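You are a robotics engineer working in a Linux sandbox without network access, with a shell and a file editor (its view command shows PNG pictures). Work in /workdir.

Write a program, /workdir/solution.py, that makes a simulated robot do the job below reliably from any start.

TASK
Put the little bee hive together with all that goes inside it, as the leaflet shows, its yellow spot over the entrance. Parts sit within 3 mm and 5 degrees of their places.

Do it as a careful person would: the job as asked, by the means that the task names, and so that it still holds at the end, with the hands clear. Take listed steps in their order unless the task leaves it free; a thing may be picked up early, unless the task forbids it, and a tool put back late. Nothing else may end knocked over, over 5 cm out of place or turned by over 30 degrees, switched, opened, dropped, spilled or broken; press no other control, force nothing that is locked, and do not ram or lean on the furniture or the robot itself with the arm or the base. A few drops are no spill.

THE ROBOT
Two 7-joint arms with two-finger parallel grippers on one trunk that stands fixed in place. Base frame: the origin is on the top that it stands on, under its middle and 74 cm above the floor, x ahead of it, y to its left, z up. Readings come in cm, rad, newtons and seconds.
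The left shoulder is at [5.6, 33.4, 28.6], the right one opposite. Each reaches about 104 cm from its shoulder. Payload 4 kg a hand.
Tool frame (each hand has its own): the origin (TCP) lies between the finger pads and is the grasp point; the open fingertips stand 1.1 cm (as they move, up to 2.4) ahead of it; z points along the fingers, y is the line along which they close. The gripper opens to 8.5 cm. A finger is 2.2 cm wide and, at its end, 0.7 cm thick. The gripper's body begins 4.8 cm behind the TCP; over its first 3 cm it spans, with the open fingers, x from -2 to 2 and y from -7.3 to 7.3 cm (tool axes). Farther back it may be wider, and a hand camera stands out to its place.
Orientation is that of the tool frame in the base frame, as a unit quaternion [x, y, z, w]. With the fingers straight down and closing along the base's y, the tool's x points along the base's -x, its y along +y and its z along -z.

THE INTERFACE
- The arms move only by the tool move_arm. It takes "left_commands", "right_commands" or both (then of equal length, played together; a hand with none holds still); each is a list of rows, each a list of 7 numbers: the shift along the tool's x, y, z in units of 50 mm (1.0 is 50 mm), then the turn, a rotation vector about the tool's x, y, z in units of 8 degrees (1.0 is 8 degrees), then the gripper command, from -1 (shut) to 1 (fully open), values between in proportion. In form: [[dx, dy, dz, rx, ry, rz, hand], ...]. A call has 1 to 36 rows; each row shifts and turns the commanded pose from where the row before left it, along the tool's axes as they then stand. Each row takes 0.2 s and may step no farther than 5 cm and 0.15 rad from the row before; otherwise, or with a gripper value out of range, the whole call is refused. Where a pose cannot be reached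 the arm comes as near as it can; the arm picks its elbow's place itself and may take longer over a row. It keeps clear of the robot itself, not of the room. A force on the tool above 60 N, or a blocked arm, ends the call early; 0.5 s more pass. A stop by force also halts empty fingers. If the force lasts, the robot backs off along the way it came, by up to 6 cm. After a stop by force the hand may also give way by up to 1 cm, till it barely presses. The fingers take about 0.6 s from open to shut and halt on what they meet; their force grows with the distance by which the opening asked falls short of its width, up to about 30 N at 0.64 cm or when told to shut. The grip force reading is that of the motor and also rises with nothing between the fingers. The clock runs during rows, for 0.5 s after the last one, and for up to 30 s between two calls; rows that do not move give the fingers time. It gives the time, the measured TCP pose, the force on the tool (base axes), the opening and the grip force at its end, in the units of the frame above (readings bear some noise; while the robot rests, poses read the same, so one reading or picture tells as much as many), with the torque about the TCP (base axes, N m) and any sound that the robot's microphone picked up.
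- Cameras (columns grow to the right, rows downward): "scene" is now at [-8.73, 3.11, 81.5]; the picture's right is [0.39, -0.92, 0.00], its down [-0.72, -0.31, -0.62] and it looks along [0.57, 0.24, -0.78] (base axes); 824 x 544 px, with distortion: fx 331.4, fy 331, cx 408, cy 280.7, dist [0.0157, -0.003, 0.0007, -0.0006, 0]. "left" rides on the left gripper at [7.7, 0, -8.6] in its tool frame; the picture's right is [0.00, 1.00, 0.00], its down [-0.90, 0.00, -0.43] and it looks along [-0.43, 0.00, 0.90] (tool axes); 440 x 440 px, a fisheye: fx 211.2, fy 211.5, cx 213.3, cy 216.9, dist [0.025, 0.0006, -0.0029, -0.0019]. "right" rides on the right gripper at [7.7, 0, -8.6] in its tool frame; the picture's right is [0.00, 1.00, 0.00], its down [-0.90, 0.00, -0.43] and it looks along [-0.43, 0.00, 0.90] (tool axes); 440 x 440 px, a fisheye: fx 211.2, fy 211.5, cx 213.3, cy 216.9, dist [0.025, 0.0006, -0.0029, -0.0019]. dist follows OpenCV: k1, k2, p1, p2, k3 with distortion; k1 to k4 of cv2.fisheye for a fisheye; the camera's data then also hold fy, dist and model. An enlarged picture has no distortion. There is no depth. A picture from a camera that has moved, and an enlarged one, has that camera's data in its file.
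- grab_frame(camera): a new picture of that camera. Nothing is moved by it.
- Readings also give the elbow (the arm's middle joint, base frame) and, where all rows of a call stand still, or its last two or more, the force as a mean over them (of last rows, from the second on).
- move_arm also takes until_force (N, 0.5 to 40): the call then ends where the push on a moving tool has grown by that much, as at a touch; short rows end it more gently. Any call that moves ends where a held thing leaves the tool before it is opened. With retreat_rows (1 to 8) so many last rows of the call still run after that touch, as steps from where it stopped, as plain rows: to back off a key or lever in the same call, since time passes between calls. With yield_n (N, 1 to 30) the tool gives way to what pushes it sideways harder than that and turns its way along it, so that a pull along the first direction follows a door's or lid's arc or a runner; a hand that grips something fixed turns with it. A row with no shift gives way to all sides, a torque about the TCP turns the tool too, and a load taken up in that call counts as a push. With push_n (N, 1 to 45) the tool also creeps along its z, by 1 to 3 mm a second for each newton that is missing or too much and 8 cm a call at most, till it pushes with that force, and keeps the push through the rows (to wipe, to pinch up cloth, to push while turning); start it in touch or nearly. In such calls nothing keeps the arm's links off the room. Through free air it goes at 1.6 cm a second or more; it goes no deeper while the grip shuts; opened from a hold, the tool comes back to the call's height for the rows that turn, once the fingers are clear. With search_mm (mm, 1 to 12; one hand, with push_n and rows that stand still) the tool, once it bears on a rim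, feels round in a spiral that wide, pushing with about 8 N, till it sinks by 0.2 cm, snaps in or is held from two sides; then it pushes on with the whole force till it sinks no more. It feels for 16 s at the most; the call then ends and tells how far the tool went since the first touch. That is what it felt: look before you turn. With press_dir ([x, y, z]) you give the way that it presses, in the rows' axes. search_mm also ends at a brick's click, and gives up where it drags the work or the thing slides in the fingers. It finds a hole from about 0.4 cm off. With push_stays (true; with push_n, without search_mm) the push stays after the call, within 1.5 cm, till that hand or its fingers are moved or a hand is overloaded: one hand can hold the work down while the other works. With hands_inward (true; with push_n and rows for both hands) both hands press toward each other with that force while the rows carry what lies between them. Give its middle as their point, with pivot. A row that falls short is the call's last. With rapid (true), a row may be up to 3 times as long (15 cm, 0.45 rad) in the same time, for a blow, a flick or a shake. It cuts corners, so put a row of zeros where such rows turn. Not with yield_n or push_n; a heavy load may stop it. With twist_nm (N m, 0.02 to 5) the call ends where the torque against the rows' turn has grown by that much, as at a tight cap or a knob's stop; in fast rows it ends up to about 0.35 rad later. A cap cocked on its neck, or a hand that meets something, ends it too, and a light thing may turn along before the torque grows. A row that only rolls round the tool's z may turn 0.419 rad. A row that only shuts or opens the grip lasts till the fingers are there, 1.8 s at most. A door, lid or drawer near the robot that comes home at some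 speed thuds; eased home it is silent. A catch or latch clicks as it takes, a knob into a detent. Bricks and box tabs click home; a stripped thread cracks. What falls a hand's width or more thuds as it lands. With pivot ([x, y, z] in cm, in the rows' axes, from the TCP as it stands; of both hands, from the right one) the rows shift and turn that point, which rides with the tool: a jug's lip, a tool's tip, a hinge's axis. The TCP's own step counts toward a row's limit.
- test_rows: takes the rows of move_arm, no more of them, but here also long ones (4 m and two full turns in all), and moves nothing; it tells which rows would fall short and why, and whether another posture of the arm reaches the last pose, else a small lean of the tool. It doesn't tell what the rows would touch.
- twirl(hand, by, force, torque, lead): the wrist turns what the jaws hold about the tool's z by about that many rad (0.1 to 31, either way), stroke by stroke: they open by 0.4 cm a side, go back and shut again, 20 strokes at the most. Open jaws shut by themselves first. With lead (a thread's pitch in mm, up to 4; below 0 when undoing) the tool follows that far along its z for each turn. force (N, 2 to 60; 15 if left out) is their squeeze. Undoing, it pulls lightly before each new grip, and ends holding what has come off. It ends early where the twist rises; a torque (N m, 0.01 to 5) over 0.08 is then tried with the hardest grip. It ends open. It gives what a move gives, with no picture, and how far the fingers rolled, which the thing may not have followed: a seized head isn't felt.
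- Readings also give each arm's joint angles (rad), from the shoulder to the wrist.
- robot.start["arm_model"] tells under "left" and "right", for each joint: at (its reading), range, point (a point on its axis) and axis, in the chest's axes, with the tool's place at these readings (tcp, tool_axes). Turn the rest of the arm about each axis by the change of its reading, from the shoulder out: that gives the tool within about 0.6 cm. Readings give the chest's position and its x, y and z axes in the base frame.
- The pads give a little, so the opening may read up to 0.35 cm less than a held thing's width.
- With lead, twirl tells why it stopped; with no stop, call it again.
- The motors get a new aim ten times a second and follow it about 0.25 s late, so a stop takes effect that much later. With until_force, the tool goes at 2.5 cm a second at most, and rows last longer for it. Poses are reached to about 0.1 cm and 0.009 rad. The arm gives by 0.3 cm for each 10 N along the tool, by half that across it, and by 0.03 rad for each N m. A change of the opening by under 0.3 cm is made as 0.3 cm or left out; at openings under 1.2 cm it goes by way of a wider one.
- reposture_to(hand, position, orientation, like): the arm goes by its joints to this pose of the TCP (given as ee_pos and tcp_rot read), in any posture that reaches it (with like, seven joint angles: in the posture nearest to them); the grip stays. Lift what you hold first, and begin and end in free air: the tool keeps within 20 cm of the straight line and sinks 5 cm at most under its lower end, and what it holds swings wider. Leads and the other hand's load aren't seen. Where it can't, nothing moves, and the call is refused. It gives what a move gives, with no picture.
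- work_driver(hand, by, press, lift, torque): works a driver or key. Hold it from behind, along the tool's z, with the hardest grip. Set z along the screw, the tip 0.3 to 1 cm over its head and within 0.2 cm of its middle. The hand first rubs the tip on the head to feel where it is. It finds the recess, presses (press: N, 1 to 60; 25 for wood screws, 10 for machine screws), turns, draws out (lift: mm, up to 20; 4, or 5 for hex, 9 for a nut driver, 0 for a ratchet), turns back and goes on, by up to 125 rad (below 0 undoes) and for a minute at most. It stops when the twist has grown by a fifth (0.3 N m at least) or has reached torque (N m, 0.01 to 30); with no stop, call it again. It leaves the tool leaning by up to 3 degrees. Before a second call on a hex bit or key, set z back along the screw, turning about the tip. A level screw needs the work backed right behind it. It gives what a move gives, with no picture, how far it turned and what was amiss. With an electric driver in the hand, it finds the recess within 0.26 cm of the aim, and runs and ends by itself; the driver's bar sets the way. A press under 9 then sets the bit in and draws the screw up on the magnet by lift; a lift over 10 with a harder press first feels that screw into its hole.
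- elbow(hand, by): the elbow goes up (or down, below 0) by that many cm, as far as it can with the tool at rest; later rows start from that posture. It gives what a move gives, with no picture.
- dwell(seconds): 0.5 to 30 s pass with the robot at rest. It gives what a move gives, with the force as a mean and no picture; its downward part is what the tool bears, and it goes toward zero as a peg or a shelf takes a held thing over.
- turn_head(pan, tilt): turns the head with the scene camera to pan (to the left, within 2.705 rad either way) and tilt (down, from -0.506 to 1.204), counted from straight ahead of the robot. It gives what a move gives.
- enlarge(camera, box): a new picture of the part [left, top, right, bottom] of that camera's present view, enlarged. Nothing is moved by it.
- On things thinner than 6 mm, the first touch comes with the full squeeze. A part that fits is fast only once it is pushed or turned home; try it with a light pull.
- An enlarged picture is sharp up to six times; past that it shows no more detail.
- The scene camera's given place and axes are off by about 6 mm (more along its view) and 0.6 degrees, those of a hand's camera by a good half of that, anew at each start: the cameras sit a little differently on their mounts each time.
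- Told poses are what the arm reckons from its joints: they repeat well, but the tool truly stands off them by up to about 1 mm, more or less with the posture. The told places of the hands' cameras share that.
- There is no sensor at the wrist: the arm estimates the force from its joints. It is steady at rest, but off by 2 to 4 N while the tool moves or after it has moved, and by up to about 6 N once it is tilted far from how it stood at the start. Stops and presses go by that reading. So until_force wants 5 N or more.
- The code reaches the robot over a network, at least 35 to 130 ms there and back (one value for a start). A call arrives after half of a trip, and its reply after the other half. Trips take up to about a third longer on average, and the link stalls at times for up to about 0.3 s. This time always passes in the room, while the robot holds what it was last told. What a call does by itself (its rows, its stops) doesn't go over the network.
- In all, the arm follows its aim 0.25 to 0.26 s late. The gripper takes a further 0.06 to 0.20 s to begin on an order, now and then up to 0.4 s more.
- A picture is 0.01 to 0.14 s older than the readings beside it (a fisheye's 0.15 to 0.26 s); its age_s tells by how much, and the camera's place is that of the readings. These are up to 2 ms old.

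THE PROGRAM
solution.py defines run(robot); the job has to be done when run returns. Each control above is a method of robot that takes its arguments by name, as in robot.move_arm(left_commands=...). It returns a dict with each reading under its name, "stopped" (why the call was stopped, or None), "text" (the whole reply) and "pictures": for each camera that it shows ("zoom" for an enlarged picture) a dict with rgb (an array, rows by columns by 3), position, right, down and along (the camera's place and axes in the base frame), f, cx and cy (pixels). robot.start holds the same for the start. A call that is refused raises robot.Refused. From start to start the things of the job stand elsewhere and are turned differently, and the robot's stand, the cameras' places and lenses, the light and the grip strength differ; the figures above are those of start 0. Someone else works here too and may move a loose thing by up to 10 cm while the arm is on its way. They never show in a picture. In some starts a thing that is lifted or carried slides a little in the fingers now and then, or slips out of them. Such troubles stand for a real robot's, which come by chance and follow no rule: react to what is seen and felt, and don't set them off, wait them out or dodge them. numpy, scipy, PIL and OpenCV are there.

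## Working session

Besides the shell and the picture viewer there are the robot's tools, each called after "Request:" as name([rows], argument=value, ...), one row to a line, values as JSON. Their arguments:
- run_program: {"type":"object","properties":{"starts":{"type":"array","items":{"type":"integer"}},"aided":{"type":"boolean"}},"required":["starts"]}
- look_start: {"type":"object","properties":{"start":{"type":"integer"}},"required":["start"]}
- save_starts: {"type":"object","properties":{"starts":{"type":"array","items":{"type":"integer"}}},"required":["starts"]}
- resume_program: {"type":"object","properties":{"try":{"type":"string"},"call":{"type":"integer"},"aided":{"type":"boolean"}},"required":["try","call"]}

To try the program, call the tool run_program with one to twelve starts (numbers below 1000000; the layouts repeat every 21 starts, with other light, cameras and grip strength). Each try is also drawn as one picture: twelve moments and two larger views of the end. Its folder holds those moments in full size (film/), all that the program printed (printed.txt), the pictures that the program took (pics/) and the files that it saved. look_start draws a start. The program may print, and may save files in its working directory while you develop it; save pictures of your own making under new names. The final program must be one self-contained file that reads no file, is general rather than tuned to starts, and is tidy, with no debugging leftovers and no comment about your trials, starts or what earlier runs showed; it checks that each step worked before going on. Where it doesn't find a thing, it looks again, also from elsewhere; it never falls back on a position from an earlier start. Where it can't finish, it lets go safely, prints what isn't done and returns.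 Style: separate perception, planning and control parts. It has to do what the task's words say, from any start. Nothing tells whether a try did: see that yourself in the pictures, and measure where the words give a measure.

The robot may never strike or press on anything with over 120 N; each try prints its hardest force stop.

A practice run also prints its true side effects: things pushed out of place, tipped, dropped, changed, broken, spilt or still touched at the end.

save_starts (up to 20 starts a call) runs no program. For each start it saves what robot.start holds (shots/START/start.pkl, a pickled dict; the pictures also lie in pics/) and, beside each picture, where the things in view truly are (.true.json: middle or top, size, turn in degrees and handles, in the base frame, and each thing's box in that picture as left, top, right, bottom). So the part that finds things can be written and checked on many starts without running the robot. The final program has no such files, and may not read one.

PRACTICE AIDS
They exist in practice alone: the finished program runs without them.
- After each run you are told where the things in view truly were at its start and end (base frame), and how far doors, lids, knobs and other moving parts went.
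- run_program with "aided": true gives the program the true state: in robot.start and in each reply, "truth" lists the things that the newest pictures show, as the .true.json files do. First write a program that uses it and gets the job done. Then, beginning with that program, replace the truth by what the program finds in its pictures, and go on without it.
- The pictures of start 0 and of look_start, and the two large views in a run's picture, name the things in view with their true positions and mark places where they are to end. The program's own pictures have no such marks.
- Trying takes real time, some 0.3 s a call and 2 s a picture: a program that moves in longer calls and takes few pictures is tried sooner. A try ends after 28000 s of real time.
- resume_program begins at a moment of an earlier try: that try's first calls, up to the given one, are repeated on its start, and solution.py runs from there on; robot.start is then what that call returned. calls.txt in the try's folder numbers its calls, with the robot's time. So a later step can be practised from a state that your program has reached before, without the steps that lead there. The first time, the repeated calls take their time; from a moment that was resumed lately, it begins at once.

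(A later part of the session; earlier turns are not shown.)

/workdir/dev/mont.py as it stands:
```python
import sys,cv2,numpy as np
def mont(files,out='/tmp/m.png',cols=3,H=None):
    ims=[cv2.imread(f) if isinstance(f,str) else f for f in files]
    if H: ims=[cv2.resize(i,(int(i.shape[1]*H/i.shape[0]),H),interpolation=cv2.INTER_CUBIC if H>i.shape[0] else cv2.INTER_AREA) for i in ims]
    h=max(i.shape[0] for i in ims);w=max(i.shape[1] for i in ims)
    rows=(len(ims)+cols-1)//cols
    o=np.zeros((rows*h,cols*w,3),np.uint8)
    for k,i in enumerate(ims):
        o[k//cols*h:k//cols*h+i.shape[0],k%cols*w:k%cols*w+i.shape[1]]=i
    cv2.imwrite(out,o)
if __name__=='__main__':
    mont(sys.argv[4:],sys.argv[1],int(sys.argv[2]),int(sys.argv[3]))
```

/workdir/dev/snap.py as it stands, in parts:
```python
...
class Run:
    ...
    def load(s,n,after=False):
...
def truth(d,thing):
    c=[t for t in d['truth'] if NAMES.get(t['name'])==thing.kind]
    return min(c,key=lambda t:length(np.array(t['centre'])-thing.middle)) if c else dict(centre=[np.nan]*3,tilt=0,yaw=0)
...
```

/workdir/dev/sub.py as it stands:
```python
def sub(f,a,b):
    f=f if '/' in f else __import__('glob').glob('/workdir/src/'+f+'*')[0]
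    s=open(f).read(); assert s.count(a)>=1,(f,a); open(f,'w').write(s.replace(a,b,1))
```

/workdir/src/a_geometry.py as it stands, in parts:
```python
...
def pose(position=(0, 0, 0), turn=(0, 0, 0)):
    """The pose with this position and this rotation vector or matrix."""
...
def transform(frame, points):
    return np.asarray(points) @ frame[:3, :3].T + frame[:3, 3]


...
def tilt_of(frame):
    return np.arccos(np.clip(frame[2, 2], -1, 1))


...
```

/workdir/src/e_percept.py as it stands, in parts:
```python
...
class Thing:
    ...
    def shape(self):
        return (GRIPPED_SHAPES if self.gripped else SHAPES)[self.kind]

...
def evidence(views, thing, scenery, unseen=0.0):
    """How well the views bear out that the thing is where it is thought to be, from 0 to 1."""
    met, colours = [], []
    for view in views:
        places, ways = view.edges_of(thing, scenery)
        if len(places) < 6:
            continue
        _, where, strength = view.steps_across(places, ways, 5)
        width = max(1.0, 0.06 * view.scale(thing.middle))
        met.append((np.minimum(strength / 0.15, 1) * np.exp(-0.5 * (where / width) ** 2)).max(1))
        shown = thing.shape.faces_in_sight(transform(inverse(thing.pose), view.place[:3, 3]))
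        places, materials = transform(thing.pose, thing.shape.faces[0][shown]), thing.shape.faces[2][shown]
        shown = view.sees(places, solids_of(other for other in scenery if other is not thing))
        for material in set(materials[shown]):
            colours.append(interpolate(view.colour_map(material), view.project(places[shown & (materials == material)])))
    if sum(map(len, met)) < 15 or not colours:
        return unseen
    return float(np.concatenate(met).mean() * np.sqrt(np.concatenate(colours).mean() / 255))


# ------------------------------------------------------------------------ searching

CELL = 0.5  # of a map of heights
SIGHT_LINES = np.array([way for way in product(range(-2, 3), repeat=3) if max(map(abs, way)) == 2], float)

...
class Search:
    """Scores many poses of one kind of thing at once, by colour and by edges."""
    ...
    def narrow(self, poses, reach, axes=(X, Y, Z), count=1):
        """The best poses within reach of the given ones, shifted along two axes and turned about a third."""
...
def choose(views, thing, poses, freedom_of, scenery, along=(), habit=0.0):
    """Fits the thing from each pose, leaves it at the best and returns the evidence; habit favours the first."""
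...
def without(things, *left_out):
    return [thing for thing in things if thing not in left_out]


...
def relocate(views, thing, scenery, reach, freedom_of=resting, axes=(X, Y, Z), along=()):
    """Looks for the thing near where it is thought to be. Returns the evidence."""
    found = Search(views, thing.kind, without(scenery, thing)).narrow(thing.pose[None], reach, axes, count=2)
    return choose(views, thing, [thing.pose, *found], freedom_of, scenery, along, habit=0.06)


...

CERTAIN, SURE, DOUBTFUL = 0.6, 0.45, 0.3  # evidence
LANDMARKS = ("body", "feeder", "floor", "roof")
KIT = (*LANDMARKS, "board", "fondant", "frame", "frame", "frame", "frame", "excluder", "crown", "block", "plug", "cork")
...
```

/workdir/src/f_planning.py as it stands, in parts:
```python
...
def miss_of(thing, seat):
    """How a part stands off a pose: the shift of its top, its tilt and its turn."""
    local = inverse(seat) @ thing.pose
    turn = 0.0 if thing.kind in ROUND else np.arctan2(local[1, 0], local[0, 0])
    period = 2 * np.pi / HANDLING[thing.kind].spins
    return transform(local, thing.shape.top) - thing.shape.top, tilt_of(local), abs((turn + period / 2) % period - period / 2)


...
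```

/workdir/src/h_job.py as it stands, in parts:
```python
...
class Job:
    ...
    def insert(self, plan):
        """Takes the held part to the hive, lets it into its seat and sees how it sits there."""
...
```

```bash
cd /workdir; sed -n 201,423p src/h_job.py; cat dev/tail.py; cat dev/drop.py; cat dev/mk.sh
```

```text
            if rig.width(self.hand) < width and rig.reading[f"{self.hand}_grasp_force"] > 3.5:
                break
        if not max(width - 0.38, 0.12) < rig.width(self.hand) < width + 0.3:
            raise Setback("the fingers did not close on the part")
        self.least_width = 0.7 * opening + 0.3 * rig.width(self.hand)

    def hand_over(self, step, giver):
        """Holds a part out and takes it with the other hand. Returns that hand's plan."""
        rig, thing, planned = self.rig, giver.thing, giver.taker
        self.carry(giver.tool())
        self.hand, tool = planned.hand, rig.tool(giver.hand)
        try:
            self.travel(self.hand, planned.drawn_back(planned.grasp, STAGE), planned.opening)
            self.measure(giver, [self.look(camera, box_round(thing.corners, 3)) for camera in (*HANDS, "scene")])
            taker = next((plan for plan in self.planner.takers(step, giver, tool) if within_reach(plan.hand, plan.grasp)
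                          and angle_between(plan.grasp, rig.tool(self.hand)) < 0.45), None)
            if taker is None:
                raise Setback("the part cannot be taken over as it is held")
            rig.opening[self.hand] = taker.opening
            self.grasp(taker)
        except Setback:
            self.back_off(STAGE)
            self.take_turn(giver.hand)
            raise
        self.home = None
        self.let_go(giver, STAGE)
        self.take_turn(taker.hand)
        return taker

    def let_go(self, plan, room=HOVER):
        if self.held is plan:
            self.held, plan.thing.gripped = None, False
        self.rig.jaws(plan.hand, plan.released)
        self.go([plan.drawn_back(self.rig.tool(plan.hand), each) for each in sorted({HOVER, room})], 1.5 * GENTLE, plan.hand)

    def back_off(self, distance):
        """Opens the empty hand and draws it back along its fingers."""
        rig = self.rig
        rig.jaws(self.hand, max(rig.opening[self.hand], rig.width(self.hand) + 0.6, 1.6))
        rig.move({self.hand: [rig.tool(self.hand) @ pose(-distance * Z)]}, 1.5 * GENTLE)

    def put_back(self):
        """Sets the held part down where it was taken up, or else at a free spot."""
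        self.put_down(self.planner.resting_place(self.held) if self.home is None else self.home)

    def put_down(self, goal):
        if self.rig.offset(self.hand, goal) > 2.5:
            self.carry(shifted(goal, Z * LIFT))
        self.feel_towards(shifted(goal, -0.1 * Z), GENTLE / 2)
        self.let_go(self.held)

    def shove(self, thing):
        """Pushes a part that no grip can get at to where there is more room, if that can be done."""
        if found := self.planner.shove(thing):
            hand, (above, start, end, away) = found
            self.take_turn(hand)
            self.travel(hand, above, 0)
            if self.feel_towards(start, GENTLE / 2):
                self.feel_towards(end, GENTLE / 2)
            self.go([shifted(self.rig.tool(hand), (away - end)[:3, 3])], GENTLE)

    # -------------------------------------------------------------------- fitting

    def measure(self, plan, views=None):
        """Sees how the part sits in the fingers and where the hive stands."""
        tool, before = self.rig.tool(plan.hand), plan.thing.pose
        if not self.scene.measure(views or self.look_at_seat(plan), plan.thing, tool):
            plan.thing.pose = before
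            raise Setback("the held part or the hive cannot be made out")
        plan.grip = replace(plan.grip, tool=inverse(plan.thing.pose) @ tool)

    def settle(self, goal, point):
        stopped = self.rig.settle(self.hand, goal, point)
        self.check(stopped)
        return not stopped

    def align(self, plan):
        """Brings the part upright to the gate, right over its entry. False if it can't."""
        gate = plan.entry + GATE
        for _ in range(4):
            if not self.feel_towards(plan.tool(gate), GENTLE / 2):
                return False
            self.measure(plan)
            miss = plan.thing.corners - transform(plan.seat(gate), plan.thing.shape.corners)
            if length(miss * (1, 1, 0.5)).max() < 0.3:
                return self.settle(plan.tool(gate), plan.seat(gate)[:3, 3])
        return False

    def sink(self, goal, speed):
        """Lowers the part to a pose. False if it catches on the way."""
        return self.feel_towards(goal, speed) and self.rig.tool(self.hand)[2, 3] < goal[2, 3] + 0.3

    def slide(self, plan, height):
        """Lets the part down in its guides; where its foot catches, swings that a little to either side."""
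        goal = plan.tool(height)
        if self.sink(goal, GENTLE / 2):
            return True
        for swing in np.diff(SWINGS):
            self.rise(1.0)
            tool = self.rig.tool(self.hand)
            self.go([turned(tool, swing * plan.seat()[:3, 1], tool[:3, 3])], GENTLE)
            tool = self.rig.tool(self.hand)
            if self.sink(shifted(tool, Z * (goal - tool)[2, 3]), CREEPING):
                return True
        return False

    def centre(self, plan, height):
        """Lowers the part in its guides and brings its top right over the seat. False if it doesn't hang there."""
        tool, top = plan.tool(height), plan.thing.shape.top
        if not self.feel_towards(tool, GENTLE / 2):
            return False
        self.measure(plan)
        point = transform(tool @ inverse(plan.grip.tool), top)
        miss = (transform(plan.seat(), top) - point) * (1, 1, 0)
        return seated(plan.thing, plan.seat(height), slack=2.5) and self.settle(shifted(tool, miss), point + miss)

    def touch_down(self, goal, press=0.0):
        """Sets the part down on its place, pushes it home if it needs that, and eases off."""
        before = self.rig.force(self.hand)
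        self.feel_towards(shifted(goal, -Z * (0.1 + 0.04 * press)), CREEPING, max(press, GUARD))
        push = (self.rig.force(self.hand) - before)[2]
        if push > 5:
            self.rise(0.03 * (push - 2), CREEPING)

    def lower(self, plan):
        """Lets the part down from the gate. True if it may be let go where it then is."""
        drop = self.planner.drop(plan)
        if drop is None:
            raise Setback("the part sits badly in the fingers")
        if plan.entry < drop + 3 or self.sink(plan.tool(plan.entry - 0.5), CREEPING) and self.slide(plan, drop + 0.8):
            if drop == 0 or plan.press:
                self.touch_down(plan.tool(), plan.press)
            elif self.centre(plan, drop):
                return True
        self.measure(plan)
        return seated(plan.thing, plan.seat())

    def insert(self, plan):
        """Takes the held part to the hive, lets it into its seat and sees how it sits there."""
        self.carry(plan.tool(plan.entry + APPROACH))
        self.measure(plan)
        place = plan.place
        for nudge in NUDGES:
            plan.place = shifted(place, nudge)
            if self.align(plan) and self.lower(plan):
                break
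            self.rise(max(plan.seat(plan.entry + GATE + 0.5)[2, 3] - plan.thing.pose[2, 3], 0.5))
        else:
            raise Setback("the part does not go in")
        self.let_go(plan)
        plan.thing.pose = plan.seat()
        if not self.scene.measure(self.look_at_seat(plan), plan.thing):
            raise Setback("the part is not at its seat")

    def carry_out(self, step, plan):
        if not self.pick(plan):
            return
        if plan.taker:
            self.insert(self.hand_over(step, plan))
        elif plan.entry:
            self.insert(plan)
        else:
            self.put_down(plan.tool())

    def build_in(self, step):
        """Brings the next part to its seat, whatever happens on the way. Gives way if an earlier one comes out."""
        self.planner.tried = []
        thing, seat = self.planner.parts_for(step)[0], lambda: self.planner.seat(step)
        lost = seated(thing, seat())  # it was in, and has not been seen since it came out
        for _ in range(ATTEMPTS):
            try:
                if lost:
                    self.put_back() if self.held else self.back_off(3)
                    self.search(thing, seat)
                elif plan := self.planner.plan(step):
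                    thing = plan.thing
                    self.carry_out(step, plan)
                elif seated(thing, seat(), slack=2):
                    break
                else:
                    self.shove(thing)
                    self.search(thing, seat)
                lost = False
            except Setback:
                lost = True
            if not lost and seated(thing, seat()):
                break
            if self.planner.steps_left()[0] is not step:
                return
        if self.held or not seated(thing, seat(), slack=2):
            raise Impasse(f"the {step.kind} could not be brought to its seat")
        if not seated(thing, seat(), slack=1.15):
            self.doubts.append(step.kind)
        self.scene.take_in(thing, seat())

    def stand_back(self):
        """Leaves both hands empty and clear of the hive."""
        if self.held:
            with suppress(Setback):
                self.put_back()
        if self.held:
            self.feel_towards(shifted(self.rig.tool(self.hand), -Z * self.held.thing.corners[:, 2].min()), GENTLE)
            self.let_go(self.held)
        for hand in HANDS if self.scene.hive else ():
            self.travel(hand, self.planner.post(hand), FULL_OPENING)


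def run(robot):
    job = Job(robot)
    try:
        job.clear_view()
        job.survey()
        for _ in range(len(STEPS) + SPARE_ROUNDS):
            if left := job.planner.steps_left():
                job.build_in(left[0])
    except (Impasse, Setback, robot.Refused) as reason:
        print(f"Stopped: {reason}.")
    try:
        job.stand_back()
    except (Setback, robot.Refused) as reason:
        print(f"The hands could not go back to their posts: {reason}.")
    undone = job.doubts + [step.kind for step in job.planner.steps_left()]
    print(f"Not in place: {', '.join(undone)}." if undone else "The hive is together.")


# ---- development harness
import pickle, time, traceback, zlib
np.set_printoptions(precision=2, suppress=True, linewidth=200)
NAMES = {'hive floor':'floor','entrance block':'block','hive body':'body','queen excluder':'excluder','wax frame':'frame','frame feeder':'feeder','fondant block':'fondant','crown board':'crown','feed hole cork':'cork','queen cell plug':'plug','hive roof':'roof'}
class D: armed=False; todo=0; noplan=0; log=None; t=0; truth=[]; snaps=[]; notes=[]; job=None; pics=0; depth=0
def L(*a):
    print('%6.1f'%D.t, *a, file=D.log, flush=True)
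def NOTE(*a):
    L('!!',*a); D.notes.append('%.0f '%D.t+' '.join(map(str,a))[:110])
class Proxy:
    def __init__(s,r): s._r=r; s.start=r.start; s.Refused=r.Refused
    def __getattr__(s,n):
        f=getattr(s._r,n)
        def g(**k):
            if n=='move_arm' and D.armed and not k.get('until_force'):
                key=D.job.hand+'_commands';rows=[list(x) for x in k[key]];D.armed=False
                c=int(D.rs.uniform(.05,1)*len(rows));shut=rows[0][6];op=min(1,2*(D.job.held.grip.width+1.5)/8.5-1)
                rows=rows[:c]+[x[:6]+[op] for x in rows[c:c+2]];rows=rows[:34]
                f(**{key:rows+[[0]*6+[op]]});r=f(**{key:[[0]*6+[shut]]});r['stopped']='the held thing left the tool (injected)'
                D.t=r['time_s'];NOTE('INJECT',D.job.held.thing.kind,c,'at',r[D.job.hand+'_ee_pos']);return r
            r=f(**k); D.t=r.get('time_s',D.t)
            if n in('grab_frame','enlarge'): D.pics+=1
            if 'truth' in r: D.truth=r['truth']
            if r.get('stopped'): L('   stop:',r['stopped'][:90],[r[h+'_ft_force'] for h in HANDS if h+'_commands' in k])
            for l in r.get('text','').split('\n'):
                if 'heard' in l: NOTE(l)
            return r
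        return g
def TR(thing):
    c=[t for t in D.truth if NAMES.get(t['name'])==thing.kind]
    if not c: return '-'
    t=min(c,key=lambda t:length(np.array(t['centre'])-thing.middle))
    return 'true %s y%s t%s err %s'%(t['centre'],t['yaw'],t['tilt'],thing.middle-t['centre'])
def PS(thing): return '%s %s %s'%(thing.kind,thing.middle,np.degrees(turn_of(thing.pose)).round(1))
_vi=View.__init__
def vi(s,picture,mount,solids,limbs):
    _vi(s,picture,mount,solids,limbs); r=D.job.rig
    s.meta=dict(pic={k:v for k,v in picture.items() if k!='rgb'},crc=zlib.crc32(np.ascontiguousarray(picture['rgb']).tobytes()),cam=[c for c,m in D.job.scene.mounts.items() if m is mount][0],limbs=limbs,tools={h:r.tool(h) for h in HANDS},widths={h:r.width(h) for h in HANDS})
View.__init__=vi
def wrap_scene(name):
    f=getattr(Scene,name)
    def g(s,views,*a):
        thing=a[0] if a and isinstance(a[0],Thing) else None
        snap=dict(name=name,t=D.t,views=[v.meta for v in views],mounts={c:m.error.copy() for c,m in s.mounts.items()},settled=[t.settled for t in s.things],things=[(t.kind,t.pose.copy()) for t in s.things],hive=[s.things.index(t) for t in s.hive],thing=s.things.index(thing) if thing else None,args=a[1:] if thing else a,truth=D.truth)
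        before=[t.pose.copy() for t in s.things];t0=time.process_time()
        r=f(s,views,*a); dt=time.process_time()-t0
        snap['after']=[(t.kind,t.pose.copy()) for t in s.things];snap['result']=r;D.snaps.append(snap);n=len(D.snaps)-1
        if thing:
            b=before[s.things.index(thing)]
            L('  #%d'%n,name,r,PS(thing),'moved',thing.middle-transform(b,thing.shape.middle),'ev %.2f'%evidence(views,thing,s.things),[round(evidence([v],thing,s.things),2) for v in views],'hive %.2f'%s.hive_evidence(views) if name=='measure' else '',TR(thing),'cpu %.1f'%dt)
        elif name=='trace_hive': NOTE('#%d trace_hive'%n,r,s.hive[0].middle-transform(before[s.things.index(s.hive[0])],s.hive[0].shape.middle))
        elif name=='refresh': L('  #%d refresh'%n,'cpu %.1f'%dt,np.array([evidence(views,t,s.things,9) for t in s.things]))
        else: L('  #%d'%n,name,len(s.things),'cpu %.1f'%dt)
        return r
    setattr(Scene,name,g)
for n in('discover','confirm','recover','trace_hive','refresh','measure'): wrap_scene(n)
def wrap(cls,name,pre=None,post=None):
    f=getattr(cls,name)
    def g(s,*a,**k):
        if pre: pre(s,*a,**k)
        try: r=f(s,*a,**k)
        except (Setback,Impasse) as e:
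            if not hasattr(e,'seen'): e.seen=1; NOTE(type(e).__name__,name,e)
            raise
        if post: post(s,r,*a,**k)
        return r
    setattr(cls,name,g)
def MS(plan,h=0):
    sh,ti,tu=miss_of(plan.thing,plan.seat(h)); return '%s tilt %.1f turn %.1f'%(sh,np.degrees(ti),np.degrees(tu))
def TRM(plan):
    g=lambda th:min([t for t in D.truth if NAMES.get(t['name'])==th.kind] or [dict(centre=[np.nan]*3)],key=lambda t:length(np.array(t['centre'])-th.middle))['centre']
    return np.array(g(plan.thing))-g(plan.base)-(transform(plan.seat(),plan.thing.shape.middle)-plan.base.middle)
wrap(Job,'__init__',pre=lambda s,r:setattr(D,'job',s))
wrap(Job,'survey',post=lambda s,r:[L(' ',PS(t),TR(t)) for t in s.scene.things])
wrap(Job,'build_in',pre=lambda s,st:(L('=====',st.kind),SAVE()))
LR=lambda t:np.degrees(lean_and_roll(t))[[0,1,3]].round()
wrap(Planner,'plan',post=lambda s,p,*a:NOTE('no plan') if not p else (L if p.entry or p.taker else NOTE)(' plan',p.hand,p.seat()[:3,3],LR(p.grasp),LR(p.tool()),'w',p.grip.width,'open',p.opening,*(('TAKER',p.tool()[:3,3],LR(p.seat()@p.taker.grip.tool),LR(p.taker.tool())) if p.taker else ())))
wrap(Job,'grasp',post=lambda s,r,p:L(' grasped',s.rig.width(s.hand),s.rig.reading[s.hand+'_grasp_force'],'F',s.rig.force(s.hand)))
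wrap(Job,'feel_towards',post=lambda s,r,g,*a:L('   feel',r,s.rig.tool(s.hand)[:3,3]-g[:3,3],'F',s.rig.force(s.hand)))
wrap(Rig,'settle',post=lambda s,r,h,g,*a:L('   settle',s.tool(h)[:3,3]-g[:3,3],'%.3f'%angle_between(s.tool(h),g)))
def offs(s,r,w,sp,hand=None,**k):
    h=hand or s.hand;o=s.rig.offset(h,w[-1])
    if o>.6: NOTE('SHORT go',h,s.rig.tool(h)[:3,3]-w[-1][:3,3],'%.2f'%o)
wrap(Job,'go',post=offs)
wrap(Job,'measure',post=lambda s,r,p,*a:None if a else L('   held miss',MS(p),'true',TRM(p)))
wrap(Job,'align',post=lambda s,r,p:L(' align',r))
wrap(Job,'slide',post=lambda s,r,p,h:L(' slide',r))
wrap(Planner,'shove',post=lambda s,r,t:NOTE('shove',t.kind,r and (r[0],r[1][1][:3,3],r[1][2][:3,3])))
wrap(Job,'centre',post=lambda s,r,p,h:L(' centre',r))
wrap(Job,'lower',post=lambda s,r,p,*a:L(' lower',r) if r else NOTE('lower failed',p.thing.kind,MS(p)))
wrap(Job,'insert',post=lambda s,r,p:L(' inspect',MS(p),'true',TRM(p)) if seated(p.thing,p.seat()) else NOTE('unseated',p.thing.kind,MS(p)))
wrap(Rig,'park',pre=lambda s,h:D.t>25 and NOTE('park',h,s.reading[h+'_joint angles']))
wrap(Job,'hand_over',post=lambda s,r,*a:NOTE('handed over',r.thing.kind))
wrap(Job,'search',post=lambda s,r,t,*a:NOTE('found',PS(t),TR(t)[-22:]))
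for n in('put_down','back_off','search','carry','let_go','hand_over','pick'): wrap(Job,n,pre=lambda s,*a,n=n:L(' >',n))
def SAVE(): pickle.dump(D.snaps,open('snaps.pkl','wb'))
import os,re
START=int(re.findall(r'start(\d+)',os.getcwd())[-1]) if 'start' in os.getcwd() else 0
D.rs=np.random.default_rng(START)
if 1000<=START<9000:
    ATTEMPTS=12
    _carry,_build,_plan=Job.carry,Job.build_in,Planner.plan
    def carry(s,goal):
        D.armed=D.todo>0;D.todo-=1
        try: _carry(s,goal)
        finally: D.armed=False
    def plan(s,*a):
        p=_plan(s,*a);D.noplan+=not p
        if D.noplan>3: raise Impasse('no plan twice')
        return p
    def build(s,st):
        D.todo=int(D.rs.uniform()<TORTURE.get(st.kind,0));D.noplan=0;n=len(s.scene.hive);th=s.planner.parts_for(st)[0]
        try: _build(s,st)
        except Impasse:
            NOTE('SKIP',st.kind)
            if st.kind in('body','feeder','crown') or s.held or gap(solids_of([th]),solids_of(s.scene.hive),1)<.3 and th.middle[2]>8: raise
            globals()['STEPS']=tuple(x for x in STEPS if x is not st)
            if st.kind=='frame': th.kind='wasted';GRIPPED_SHAPES['wasted']=SHAPES['wasted']=SHAPES['frame']
    Job.carry,Job.build_in,Planner.plan=carry,build,plan
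    TORTURE=dict(block=1,body=.5,excluder=.5,frame=.4,feeder=1,fondant=1,crown=1,cork=1,plug=1,roof=1)
_run=run
def run(robot):
    D.log=open('log.txt','w'); 
    try: _run(Proxy(robot))
    except Exception: L(traceback.format_exc()); print(traceback.format_exc()[-700:])
    SAVE(); print('t %.0f pics %d cpu %.0f'%(D.t,D.pics,time.process_time())); print('\n'.join([n for n in D.notes if not re.search('heard|slipped out|SHORT',n)][:(40 if START>=1000 else 12)]))
_run2=_run
def _run(robot):
    if START<9000: return _run2(robot)
    job=Job(robot);job.clear_view();job.survey();[job.build_in(s) for s in STEPS[:4]];sc=job.scene;P=job.planner;th=sc.one('fondant');board=sc.one('board');home=th.pose
    V=[(1.7,.3,15),(1.7,1.2,15),(1.1,.3,15),(1.1,1.2,15),(1.7,.5,15),(1.1,.5,15)];out=[]
    for k in range(30):
        depth,rel,lean=V[k%len(V)];HANDLING['fondant']=replace(HANDLING['fondant'],release=rel)
        G=from_above(along_x((0,),6.8,Y),3.2,(depth,),np.radians([lean,-lean]))
        try:
            plan=next(p for p in cheapest_first((c,Plan(th,h,g,board,inverse(board.pose)@home)) for c,h,g in P.grasps(th,G)) if P.can_take(p))
            if not job.pick(plan): continue
            job.rise(3);job.measure(plan);job.go([plan.tool(depth+.45)],GENTLE/2);job.measure(plan);b=th.middle;tb=np.degrees(turn_of(inverse(home)@th.pose))
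            job.let_go(plan);th.pose=shifted(home,(b-transform(home,th.shape.middle))*(1,1,0));th.settled=True
            sc.confirm(job.look_at_seat(plan),th)
            L('DROP',depth,rel,lean,th.middle-b,tb,np.degrees(turn_of(inverse(home)@th.pose))[2].round(1))
        except Setback:
            job.put_back() if job.held else job.back_off(3);job.search(th,lambda:home)
#!/bin/bash
cd /workdir; cat src/*.py "$@" > solution.py; python3 -m py_compile solution.py; rm -rf __pycache__
```

```bash
cd /workdir; cat dev/sub.py; python3 - <<'E'
import sys; sys.path.insert(0,'dev')
from sub import sub
sub('e','''        for material in set(materials[shown]):
''','''        for material in set(materials[shown]) - {"grid"}:  # the grid shows whatever is behind it
''')
sub('f','''    return transform(local, thing.shape.top) - thing.shape.top, tilt_of(local), abs((turn + period / 2) % period - period / 2)
''','''    shift = transform(local, thing.shape.top) - thing.shape.top
    return shift, tilt_of(local), abs((turn + period / 2) % period - period / 2)
''')
E
python3 dev/lint.py; grep -n "fondant" runs/027_start36/log.txt | head -40; cat /tmp/fo.py; cat dev/acc.py
```

```text
def sub(f,a,b):
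    f=f if '/' in f else __import__('glob').glob('/workdir/src/'+f+'*')[0]
    s=open(f).read(); assert s.count(a)>=1,(f,a); open(f,'w').write(s.replace(a,b,1))
undefined []
unused []
unused attrs []
unknown attrs ['vertices', 'default_rng', 'equations', 'start', 'move_arm', 'reposture_to', 'turn_head', 'Refused', 'simplices', 'neighbors', 'points', 'enlarge', 'grab_frame']
long lines [] lines 2170
10:  44.2   fondant [68.    5.59  4.3 ] [  -0.     0.  -179.8] true [68.0, 5.5, 4.3] y90.0 t0 err [-0.    0.09  0.  ]
366: 728.0 ===== fondant
370: 734.1   #89 confirm True fondant [68.08  5.52  4.3 ] [ -0.   -0.  179.8] moved [ 0.08 -0.07  0.  ] ev 0.94 [0.95, 0.93]  true [68.0, 5.5, 4.3] y90.0 t0 err [0.08 0.02 0.  ] cpu 0.6
372: 739.1   #90 confirm True fondant [68.09  5.53  4.3 ] [ -0.   -0.  179.8] moved [0.01 0.01 0.  ] ev 0.95 [0.95, 0.95]  true [68.0, 5.5, 4.3] y90.0 t0 err [0.09 0.03 0.  ] cpu 0.7
376: 750.2   #91 measure True fondant [52.23 24.14 20.2 ] [ -0.3  -2.2 179.5] moved [ 0.04  0.01 -0.02] ev 0.87 [0.8, 0.86, 0.94] hive 0.83 true [52.2, 24.1, 20.1] y89.0 t1 err [0.03 0.04 0.1 ] cpu 1.9
379: 754.0   #92 measure True fondant [52.07 23.99 18.52] [  0.   -0.1 179.7] moved [-0.03 -0.02 -0.03] ev 0.83 [0.76, 0.77, 0.94] hive 0.84 true [52.0, 24.0, 18.5] y89.0 t0 err [ 0.07 -0.01  0.02] cpu 1.7
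387: 763.2   #93 measure True fondant [52.15 23.92 12.85] [  0.5  -0.4 179.4] moved [ 0.    0.03 -0.  ] ev 0.79 [0.91, 0.64, 0.84] hive 0.84 true [52.1, 23.9, 12.8] y89.0 t0 err [0.05 0.02 0.05] cpu 1.7
393: 769.1   #94 measure True fondant [52.37 23.8  10.71] [ -0.1  -1.1 179.5] moved [ 0.19 -0.21  0.06] ev 0.91 [0.83, 0.97, 0.94] hive 0.83 true [52.3, 23.7, 10.7] y90.0 t0 err [0.07 0.1  0.01] cpu 1.7
394: 769.1 !! unseated fondant [-0.2   0.24  0.06] tilt 0.7 turn 0.1
import pickle,glob,numpy as np
for d in sorted(glob.glob('/workdir/runs/0[12]*/snaps.pkl')):
    S=pickle.load(open(d,'rb'));out=[]
    for k,s in enumerate(S):
        if s['thing'] is not None and s['things'][s['thing']][0]=='fondant' and s['name']=='measure':
            T={t['name']:t for t in s['truth']}
            if 'fondant block' in T and 'frame feeder' in T:
                r=np.array(T['fondant block']['centre'])-T['frame feeder']['centre']
                if r[2]<3 and abs(r[0])<1: out.append('%s f%s y%s t%s'%(r.round(1),(np.array(T['frame feeder']['centre'])-T.get('hive body',dict(centre=[0,0,0]))['centre']).round(1)[:2],T['fondant block']['yaw'],T['fondant block']['tilt']))
                sz=T['fondant block'].get('size'),T['frame feeder'].get('size')
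    if out: print(d.split('/')[3],' | '.join(out[-2:]),sz)
import sys,re,glob,numpy as np,collections
A=collections.defaultdict(list)
for pat in sys.argv[1:]:
  for d in sorted(glob.glob('/workdir/runs/'+pat+'*')):
    kind=None;last={}
    for l in open(d+'/log.txt'):
        if '=====' in l: kind=l.split()[-1];n=len(last)
        m=re.search(r'inspect \[(.*?)\] tilt (\S+) turn (\S+) true \[(.*?)\]',l)
        if m: last[(kind,n)]=(np.array(m[4].split(),float),float(m[2]),float(m[3]),np.array(m[1].split(),float))
    for (k,_),v in last.items(): A[k].append((np.linalg.norm(v[0]),v[1],v[2],d[-12:],v[0],v[3]))
for k,v in A.items():
    w=max(v,key=lambda x:x[0]);print(k,len(v),'true mean %.2f max %.2f'%(np.nanmean([x[0] for x in v]),w[0]),w[3],w[4],'seen',w[5],'tilt max',max(x[1] for x in v),'turn max',max(x[2] for x in v))
```

```bash
cd /workdir; grep -n "#6[6-9]\|#7[0-3]" runs/024_start23/log.txt | cut -c1-260; sed -n '/===== crown/,/===== cork/p' runs/024_start23/log.txt | cut -c1-250
```

```text
274: 451.3   #66 refresh cpu 0.1 [0.79 0.52 0.72 0.83 0.92 0.84 0.55 0.58 0.66 0.67 0.58 0.44 0.86 9.   0.82 0.89]
275: 451.3   #67 confirm True crown [66.92 49.97  2.75] [ 0.  -0.   0.1] moved [ 0.   -0.05  0.  ] ev 0.92 [0.91, 0.92]  true [67.0, 50.0, 2.8] y90.0 t0 err [-0.08 -0.03 -0.05] cpu 0.6
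277: 456.1   #68 confirm True crown [67.53 49.93  2.75] [ 0. -0.  0.] moved [ 0.61 -0.04  0.  ] ev 0.45 [0.48, 0.42]  true [67.6, 44.0, 2.8] y89.0 t0 err [-0.07  5.93 -0.05] cpu 0.7
281: 465.8   #69 measure True crown [51.95 16.07 18.71] [ 0.8 -0.3  0.3] moved [-0.04 -1.82 -0.03] ev 0.44 [0.55, 0.46, 0.31] hive 0.64 true [52.0, 12.0, 18.7] y90.0 t0 err [-0.05  4.07  0.01] cpu 2.1
284: 470.2   #70 measure True crown [51.89 17.99 17.01] [-0.6 -0.1 -0.4] moved [ 0.    0.12 -0.07] ev 0.46 [0.55, 0.5, 0.32] hive 0.66 true [51.9, 13.8, 17.1] y90.0 t0 err [-0.01  4.19 -0.09] cpu 1.9
291: 479.0   #71 measure True crown [51.94 17.33 16.02] [ 2.2 -0.2 -0.4] moved [ 0.03 -0.42 -0.03] ev 0.48 [0.56, 0.51, 0.37] hive 0.66 true [52.0, 13.6, 15.9] y90.0 t2 err [-0.06  3.73  0.12] cpu 1.9
295: 483.5   #72 measure True crown [51.83 15.64 17.08] [ 0.1 -0.2 -0. ] moved [-0.01 -2.26  0.01] ev 0.55 [0.62, 0.52, 0.51] hive 0.78 true [51.9, 14.1, 17.1] y90.0 t0 err [-0.07  1.54 -0.02] cpu 2.0
298: 487.7   #73 measure True crown [51.82 16.4  17.01] [0.1 0.1 0.1] moved [-0.03 -1.57 -0.06] ev 0.91 [0.93, 0.9, 0.89] hive 0.85 true [51.9, 16.5, 17.0] y90.0 t0 err [-0.08 -0.1   0.01] cpu 2.2
 442.5 ===== crown
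 442.5  plan left [  0.  -0. -90.] [  0.  -0. -90.] w 0.6 open 2.6
 442.5  > pick
 451.3   #66 refresh cpu 0.1 [0.79 0.52 0.72 0.83 0.92 0.84 0.55 0.58 0.66 0.67 0.58 0.44 0.86 9.   0.82 0.89]
 451.3   #67 confirm True crown [66.92 49.97  2.75] [ 0.  -0.   0.1] moved [ 0.   -0.05  0.  ] ev 0.92 [0.91, 0.92]  true [67.0, 50.0, 2.8] y90.0 t0 err [-0.08 -0.03 -0.05] cpu 0.6
 456.1    feel True [ 0.01  0.03 -0.03] F [1.8 0.7 3.3]
 456.1   #68 confirm True crown [67.53 49.93  2.75] [ 0. -0.  0.] moved [ 0.61 -0.04  0.  ] ev 0.45 [0.48, 0.42]  true [67.6, 44.0, 2.8] y89.0 t0 err [-0.07  5.93 -0.05] cpu 0.7
 458.2  grasped 0.6 28.8 F [1.6 2.2 2.1]
 458.2  > carry
 459.5    feel True [-0.02  0.06 -0.05] F [0.4 1.5 1.1]
 465.8   #69 measure True crown [51.95 16.07 18.71] [ 0.8 -0.3  0.3] moved [-0.04 -1.82 -0.03] ev 0.44 [0.55, 0.46, 0.31] hive 0.64 true [52.0, 12.0, 18.7] y90.0 t0 err [-0.05  4.07  0.01] cpu 2.1
 465.8    held miss [ 0.05 -1.79  3.37] tilt 0.8 turn 0.4 true [ 0.01 -6.    3.35]
 470.2    feel True [-0.02  0.02  0.01] F [1.4 0.6 2.5]
 470.2   #70 measure True crown [51.89 17.99 17.01] [-0.6 -0.1 -0.4] moved [ 0.    0.12 -0.07] ev 0.46 [0.55, 0.5, 0.32] hive 0.66 true [51.9, 13.8, 17.1] y90.0 t0 err [-0.01  4.19 -0.09] cpu 1.9
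 470.2    held miss [-0.    0.11  1.67] tilt 0.7 turn 0.2 true [-0.09 -4.2   1.75]
 475.2    settle [ 0.01 -0.03 -0.05] 0.003
 475.2  align True
 477.5    stop: stopped in row 9 (left hand): the force on the tool changed by as much as was asked; the c [[2.0, 0.3, 1.7]]
 479.0    stop: stopped in row 5 (left hand): the force on the tool changed by as much as was asked; the c [[1.9, -0.3, 3.5]]
 479.0    feel False [ 0.03 -0.1   0.81] F [ 1.9 -0.3  3.5]
 479.0   #71 measure True crown [51.94 17.33 16.02] [ 2.2 -0.2 -0.4] moved [ 0.03 -0.42 -0.03] ev 0.48 [0.56, 0.51, 0.37] hive 0.66 true [52.0, 13.6, 15.9] y90.0 t2 err [-0.06  3.73  0.12] cpu 1.9
 479.0    held miss [ 0.04 -0.58  0.68] tilt 2.2 turn 0.2 true [ 0.01 -4.4   0.55]
 479.0 !! lower failed crown [ 0.04 -0.58  0.68] tilt 2.2 turn 0.2
 483.5    feel True [ 0.   -0.04 -0.02] F [2.2 0.8 1.5]
 483.5   #72 measure True crown [51.83 15.64 17.08] [ 0.1 -0.2 -0. ] moved [-0.01 -2.26  0.01] ev 0.55 [0.62, 0.52, 0.51] hive 0.78 true [51.9, 14.1, 17.1] y90.0 t0 err [-0.07  1.54 -0.02] cpu 2.0
 483.5    held miss [ 0.03 -2.29  1.73] tilt 0.1 turn 0.1 true [-0.01 -3.9   1.75]
 487.7    feel True [0.04 0.03 0.04] F [2.1 0.  1.7]
 487.7   #73 measure True crown [51.82 16.4  17.01] [0.1 0.1 0.1] moved [-0.03 -1.57 -0.06] ev 0.91 [0.93, 0.9, 0.89] hive 0.85 true [51.9, 16.5, 17.0] y90.0 t0 err [-0.08 -0.1   0.01] cpu 2.2
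 487.7    held miss [ 0.   -1.54  1.66] tilt 0.2 turn 0.2 true [-0.01 -1.5   1.65]
 491.7    feel True [-0.09  0.06 -0.04] F [1.1 0.5 1.8]
 491.7   #74 measure True crown [51.7  17.96 16.99] [ 0.1  0.3 -0.3] moved [ 0.01 -0.01  0.02] ev 0.91 [0.93, 0.91, 0.9] hive 0.83 true [51.8, 18.0, 17.0] y89.0 t0 err [-0.1  -0.04 -0.01] cpu 2.2
 491.7    held miss [-0.1   0.03  1.64] tilt 0.4 turn 0.2 true [-0.11  0.    1.65]
 497.0    settle [ 0.03 -0.03  0.01] 0.007
 497.0  align True
 499.8    feel True [0.08 0.01 0.07] F [ 2.3 -0.4  2.8]
 499.8   #75 measure True crown [51.86 17.93 15.31] [-0.  -0.1 -0.4] moved [-0.01  0.01 -0.01] ev 0.90 [0.94, 0.9, 0.85] hive 0.86 true [51.9, 18.0, 15.4] y89.0 t0 err [-0.04 -0.07 -0.09] cpu 2.0
 499.8    held miss [ 0.04 -0.01 -0.03] tilt 0.1 turn 0.3 true [-0.01  0.    0.05]
 499.8  lower True
 499.8  > let_go
 504.9   #76 measure True crown [51.87 17.96 15.3 ] [ 0.  -0.  -0.4] moved [ 0.05  0.02 -0.05] ev 0.91 [0.95, 0.91, 0.86] hive 0.84 true [51.9, 18.0, 15.4] y89.0 t0 err [-0.03 -0.04 -0.1 ] cpu 1.9
 504.9  inspect [ 0.03  0.02 -0.05] tilt 0.0 turn 0.3 true [-0.01  0.    0.05]
 504.9 ===== cork
```

```bash
cd /workdir; cat dev/snap.py; cat /tmp/ev.py; python3 /tmp/ev.py 024 026 027
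```

```text
import sys,time,glob,pickle,zlib,os
sys.path.insert(0,'/workdir/dev')
exec(''.join(open(f).read() for f in sorted(glob.glob('/workdir/src/*.py'))))
from mont import mont
GRIPPED_SHAPES['wasted']=SHAPES['wasted']=SHAPES['frame']
np.set_printoptions(precision=2,suppress=True,linewidth=190)
NAMES = {'hive floor':'floor','entrance block':'block','hive body':'body','queen excluder':'excluder','wax frame':'frame','frame feeder':'feeder','fondant block':'fondant','crown board':'crown','feed hole cork':'cork','queen cell plug':'plug','hive roof':'roof'}
class Run:
    def __init__(s,name):
        s.dir='/workdir/runs/'+name;s.snaps=pickle.load(open(s.dir+'/snaps.pkl','rb'));f=s.dir+'/crc.pkl'
        if not os.path.exists(f): pickle.dump({zlib.crc32(np.ascontiguousarray(cv2.imread(p)[...,::-1]).tobytes()):p for p in glob.glob(s.dir+'/pics/*.png')},open(f,'wb'))
        s.crc=pickle.load(open(f,'rb'))
    def load(s,n,after=False):
        d=s.snaps[n];sc=Scene();sc.things=[Thing(k,p.copy()) for k,p in d['after' if after else 'things']];sc.hive=[sc.things[i] for i in d['hive']]
        for t,v in zip(sc.things,d.get('settled',())): t.settled=v
        for c,e in d['mounts'].items(): sc.mounts[c].error=e.copy()
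        V=[]
        for m in d['views']:
            pic=dict(m['pic'],rgb=np.ascontiguousarray(cv2.imread(s.crc[m['crc']])[...,::-1]))
            V.append(View(pic,sc.mounts[m['cam']],[x for h in HANDS for x in hand_solids(m['tools'][h],m['widths'][h],h!=m['cam'])],m['limbs']));V[-1].meta=m
        return sc,V,(sc.things[d['thing']] if d['thing'] is not None else None),d
def truth(d,thing):
    c=[t for t in d['truth'] if NAMES.get(t['name'])==thing.kind]
    return min(c,key=lambda t:length(np.array(t['centre'])-thing.middle)) if c else dict(centre=[np.nan]*3,tilt=0,yaw=0)
def draw(view,things,scenery,scale=1,crop=None):
    im=cv2.resize(view.rgb[...,::-1],None,fx=scale,fy=scale,interpolation=cv2.INTER_CUBIC)
    for k,t in enumerate(things):
        P,_=view.edges_of(t,scenery)
        for u in (view.project(P)+.5)*scale-.5: cv2.circle(im,tuple((u*16).round().astype(int)),12,(255,0,255) if k==0 else (255,255,0),-1,cv2.LINE_AA,4)
    if crop:
        u=view.project(things[0].middle)*scale;r=int(max(view.scale(things[0].middle)*things[0].shape.radius*crop*scale,30))
        im=cv2.getRectSubPix(im,(2*r,2*r),tuple(map(float,u)))
    return im
def show(run,ns,out='/tmp/m.png',crop=1.3,H=400,cols=3):
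    R=Run(run);ims=[]
    for n in ns:
        sc,V,t,d=R.load(n,True)
        ims+=[draw(v,[t]+without(sc.hive,t),sc.things,2,crop) for v in V]
    mont(ims,out,cols,H)
if __name__=='__main__': show(sys.argv[1],list(map(int,sys.argv[2:])))
import re,glob,collections,sys
A=collections.defaultdict(list)
for pat in sys.argv[1:]:
  for f in sorted(glob.glob('/workdir/runs/%s*/log.txt'%pat)):
    if 'start900' in f: continue
    for l in open(f):
        m=re.search(r'#(\d+) (measure|confirm) (\w+) (\w+) .* ev (\S+) (\[.*?\]) (hive (\S+))?',l)
        if m:
            A[m[4],m[2]].append((float(m[5]),f.split('/')[3][:3]+'_'+f.split('start')[1].split('/')[0]+'#'+m[1]))
            if m[8]: A['hive',m[4]].append((float(m[8]),f.split('/')[3][:3]+'_'+f.split('start')[1].split('/')[0]+'#'+m[1]))
for k,v in sorted(A.items()):
    v.sort();print(k,len(v),'med %.2f'%v[len(v)//2][0],v[:4])
('block', 'confirm') 38 med 0.93 [(0.67, '027_37#7'), (0.83, '024_27#5'), (0.87, '027_34#5'), (0.88, '024_23#5')]
('block', 'measure') 72 med 0.83 [(0.72, '027_37#9'), (0.73, '027_33#8'), (0.74, '024_27#8'), (0.74, '027_37#10')]
('body', 'confirm') 39 med 0.85 [(0.79, '024_24#12'), (0.79, '027_33#11'), (0.81, '026_21#12'), (0.82, '024_23#12')]
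('body', 'measure') 72 med 0.84 [(0.81, '024_24#15'), (0.81, '024_24#16'), (0.81, '024_25#15'), (0.82, '024_24#14')]
('cork', 'confirm') 37 med 0.94 [(0.0, '026_32#77'), (0.88, '024_25#83'), (0.9, '026_21#78'), (0.91, '024_28#75')]
('cork', 'measure') 68 med 0.88 [(0.73, '027_37#78'), (0.76, '024_25#84'), (0.76, '024_28#76'), (0.76, '026_21#79')]
('crown', 'confirm') 34 med 0.90 [(0.45, '024_23#68'), (0.82, '024_28#67'), (0.85, '027_33#69'), (0.85, '027_37#69')]
('crown', 'measure') 72 med 0.89 [(0.44, '024_23#69'), (0.46, '024_23#70'), (0.48, '024_23#71'), (0.55, '024_23#72')]
('excluder', 'confirm') 51 med 0.82 [(0.64, '027_36#43'), (0.66, '027_36#32'), (0.72, '024_26#18'), (0.72, '026_26#18')]
('excluder', 'measure') 90 med 0.75 [(0.35, '027_36#29'), (0.35, '027_36#40'), (0.36, '027_36#22'), (0.41, '024_26#37')]
('feeder', 'confirm') 36 med 0.86 [(0.84, '024_25#62'), (0.84, '024_27#54'), (0.85, '024_23#53'), (0.85, '024_23#54')]
('feeder', 'measure') 68 med 0.80 [(0.75, '024_25#66'), (0.76, '026_21#60'), (0.76, '026_30#58'), (0.76, '027_36#87')]
('fondant', 'confirm') 34 med 0.96 [(0.87, '024_24#63'), (0.93, '024_24#62'), (0.93, '026_21#64'), (0.93, '026_31#75')]
('fondant', 'measure') 68 med 0.90 [(0.69, '024_22#65'), (0.7, '027_37#67'), (0.73, '024_25#73'), (0.75, '024_28#65')]
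('frame', 'confirm') 140 med 0.87 [(0.81, '027_33#35'), (0.81, '027_34#36'), (0.82, '024_23#26'), (0.82, '024_23#32')]
('frame', 'measure') 283 med 0.84 [(0.68, '024_27#43'), (0.69, '027_37#53'), (0.75, '024_27#36'), (0.75, '026_26#51')]
('hive', 'block') 72 med 0.79 [(0.73, '027_33#6'), (0.73, '027_33#7'), (0.73, '027_33#8'), (0.75, '024_23#6')]
('hive', 'body') 72 med 0.65 [(0.53, '024_25#15'), (0.54, '027_34#19'), (0.55, '024_23#15'), (0.55, '027_34#20')]
('hive', 'cork') 68 med 0.90 [(0.85, '024_27#76'), (0.85, '024_27#77'), (0.87, '024_27#78'), (0.87, '024_27#79')]
('hive', 'crown') 72 med 0.82 [(0.64, '024_23#69'), (0.66, '024_23#70'), (0.66, '024_23#71'), (0.77, '024_24#74')]
('hive', 'excluder') 90 med 0.82 [(0.79, '024_24#24'), (0.79, '024_24#25'), (0.8, '024_24#20'), (0.8, '024_24#22')]
('hive', 'feeder') 68 med 0.81 [(0.77, '024_24#57'), (0.77, '024_24#58'), (0.77, '026_21#58'), (0.78, '024_27#55')]
('hive', 'fondant') 68 med 0.83 [(0.78, '024_24#64'), (0.78, '024_24#65'), (0.79, '024_24#66'), (0.79, '024_24#67')]
('hive', 'frame') 283 med 0.79 [(0.73, '024_25#39'), (0.74, '024_24#31'), (0.74, '024_24#36'), (0.74, '024_24#37')]
('hive', 'plug') 69 med 0.90 [(0.86, '024_27#83'), (0.86, '024_27#84'), (0.87, '024_27#85'), (0.87, '024_27#86')]
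('hive', 'roof') 68 med 0.84 [(0.74, '026_21#96'), (0.75, '024_24#94'), (0.75, '026_21#95'), (0.76, '024_24#95')]
('plug', 'confirm') 37 med 0.89 [(0.77, '027_34#89'), (0.8, '027_34#90'), (0.81, '027_34#92'), (0.85, '024_27#82')]
('plug', 'measure') 69 med 0.83 [(0.73, '027_34#91'), (0.75, '027_34#93'), (0.76, '027_34#94'), (0.77, '027_33#85')]
('roof', 'confirm') 38 med 0.85 [(0.13, '024_27#88'), (0.75, '027_33#91'), (0.77, '024_28#89'), (0.79, '024_23#93')]
('roof', 'measure') 68 med 0.86 [(0.81, '027_36#119'), (0.81, '027_36#120'), (0.81, '027_36#122'), (0.82, '027_36#121')]
```

```bash
cd /workdir; python3 - <<'E'
import sys; sys.path.insert(0,'dev')
from sub import sub
sub('e','''    """Looks for the thing near where it is thought to be. Returns the evidence."""
    found = Search(views, thing.kind, without(scenery, thing)).narrow(thing.pose[None], reach, axes, count=2)
    return choose(views, thing, [thing.pose, *found], freedom_of, scenery, along, habit=0.06)
''','''    """Looks for the thing near where it is thought to be; farther off if it fits only in part. Returns the evidence."""
    search = Search(views, thing.kind, without(scenery, thing))
    for radius, habit in ((reach, 0.06), (max(reach, thing.shape.radius / 2), 0.2)):
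        found = search.narrow(thing.pose[None], radius, axes, count=2)
        score = choose(views, thing, [thing.pose, *found], freedom_of, scenery, along, habit)
        if score > CERTAIN:
            break
    return score
''')
sub('e','''CERTAIN, SURE, DOUBTFUL = 0.6, 0.45, 0.3  # evidence
LANDMARKS''','''LANDMARKS''')
sub('e','''# ------------------------------------------------------------------------ searching

CELL''','''# ------------------------------------------------------------------------ searching

CERTAIN, SURE, DOUBTFUL = 0.6, 0.45, 0.3  # evidence
CELL''')
E
cat > /tmp/t1.py <<'E'
exec(open('/workdir/dev/snap.py').read().split("if __name__")[0])
for run,ns in (('024_start23',(68,69,70,71,72)),('027_start36',(22,29,40,32,43)),('024_start26',(37,)),('026_start32',(77,)),('024_start27',(88,))):
    R=Run(run)
    for n in ns:
        sc,V,t,d=R.load(n);t0=time.time()
        if d['name']=='measure' and d['args'] and d['args'][0] is not None: t.gripped=True
        r=getattr(sc,d['name'])(V,t,*d['args'])
        print(run,n,d['name'],t.kind,r,'ev %.2f'%evidence(V,t,sc.things),t.middle-truth(d,t)['centre'],'%.1fs'%(time.time()-t0))
E
OMP_NUM_THREADS=1 python3 /tmp/t1.py
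```

```text
024_start23 68 confirm crown True ev 0.88 [-0.03 -0.01 -0.05] 2.0s
024_start23 69 measure crown True ev 0.90 [-0.03 -0.09 -0.06] 4.5s
024_start23 70 measure crown True ev 0.91 [-0.04 -0.09 -0.07] 4.3s
024_start23 71 measure crown True ev 0.92 [-0.09 -0.07 -0.02] 4.2s
024_start23 72 measure crown True ev 0.90 [-0.08 -0.06 -0.04] 3.8s
027_start36 22 measure excluder True ev 0.54 [ 0.11  0.11 -0.15] 3.0s
027_start36 29 measure excluder True ev 0.59 [ 0.08  0.1  -0.08] 2.9s
027_start36 40 measure excluder True ev 0.52 [ 0.08  0.11 -0.21] 2.8s
027_start36 32 confirm excluder True ev 0.80 [ 0.1  -0.01 -0.22] 1.6s
027_start36 43 confirm excluder True ev 0.78 [ 0.09 -0.03 -0.24] 1.5s
024_start26 37 measure excluder True ev 0.60 [-0.08  0.11 -0.05] 2.6s
026_start32 77 confirm cork False ev 0.00 [ 2.47 -8.5  -0.05] 0.8s
024_start27 88 confirm roof True ev 0.49 [-0.03  0.75  0.  ] 1.7s
```

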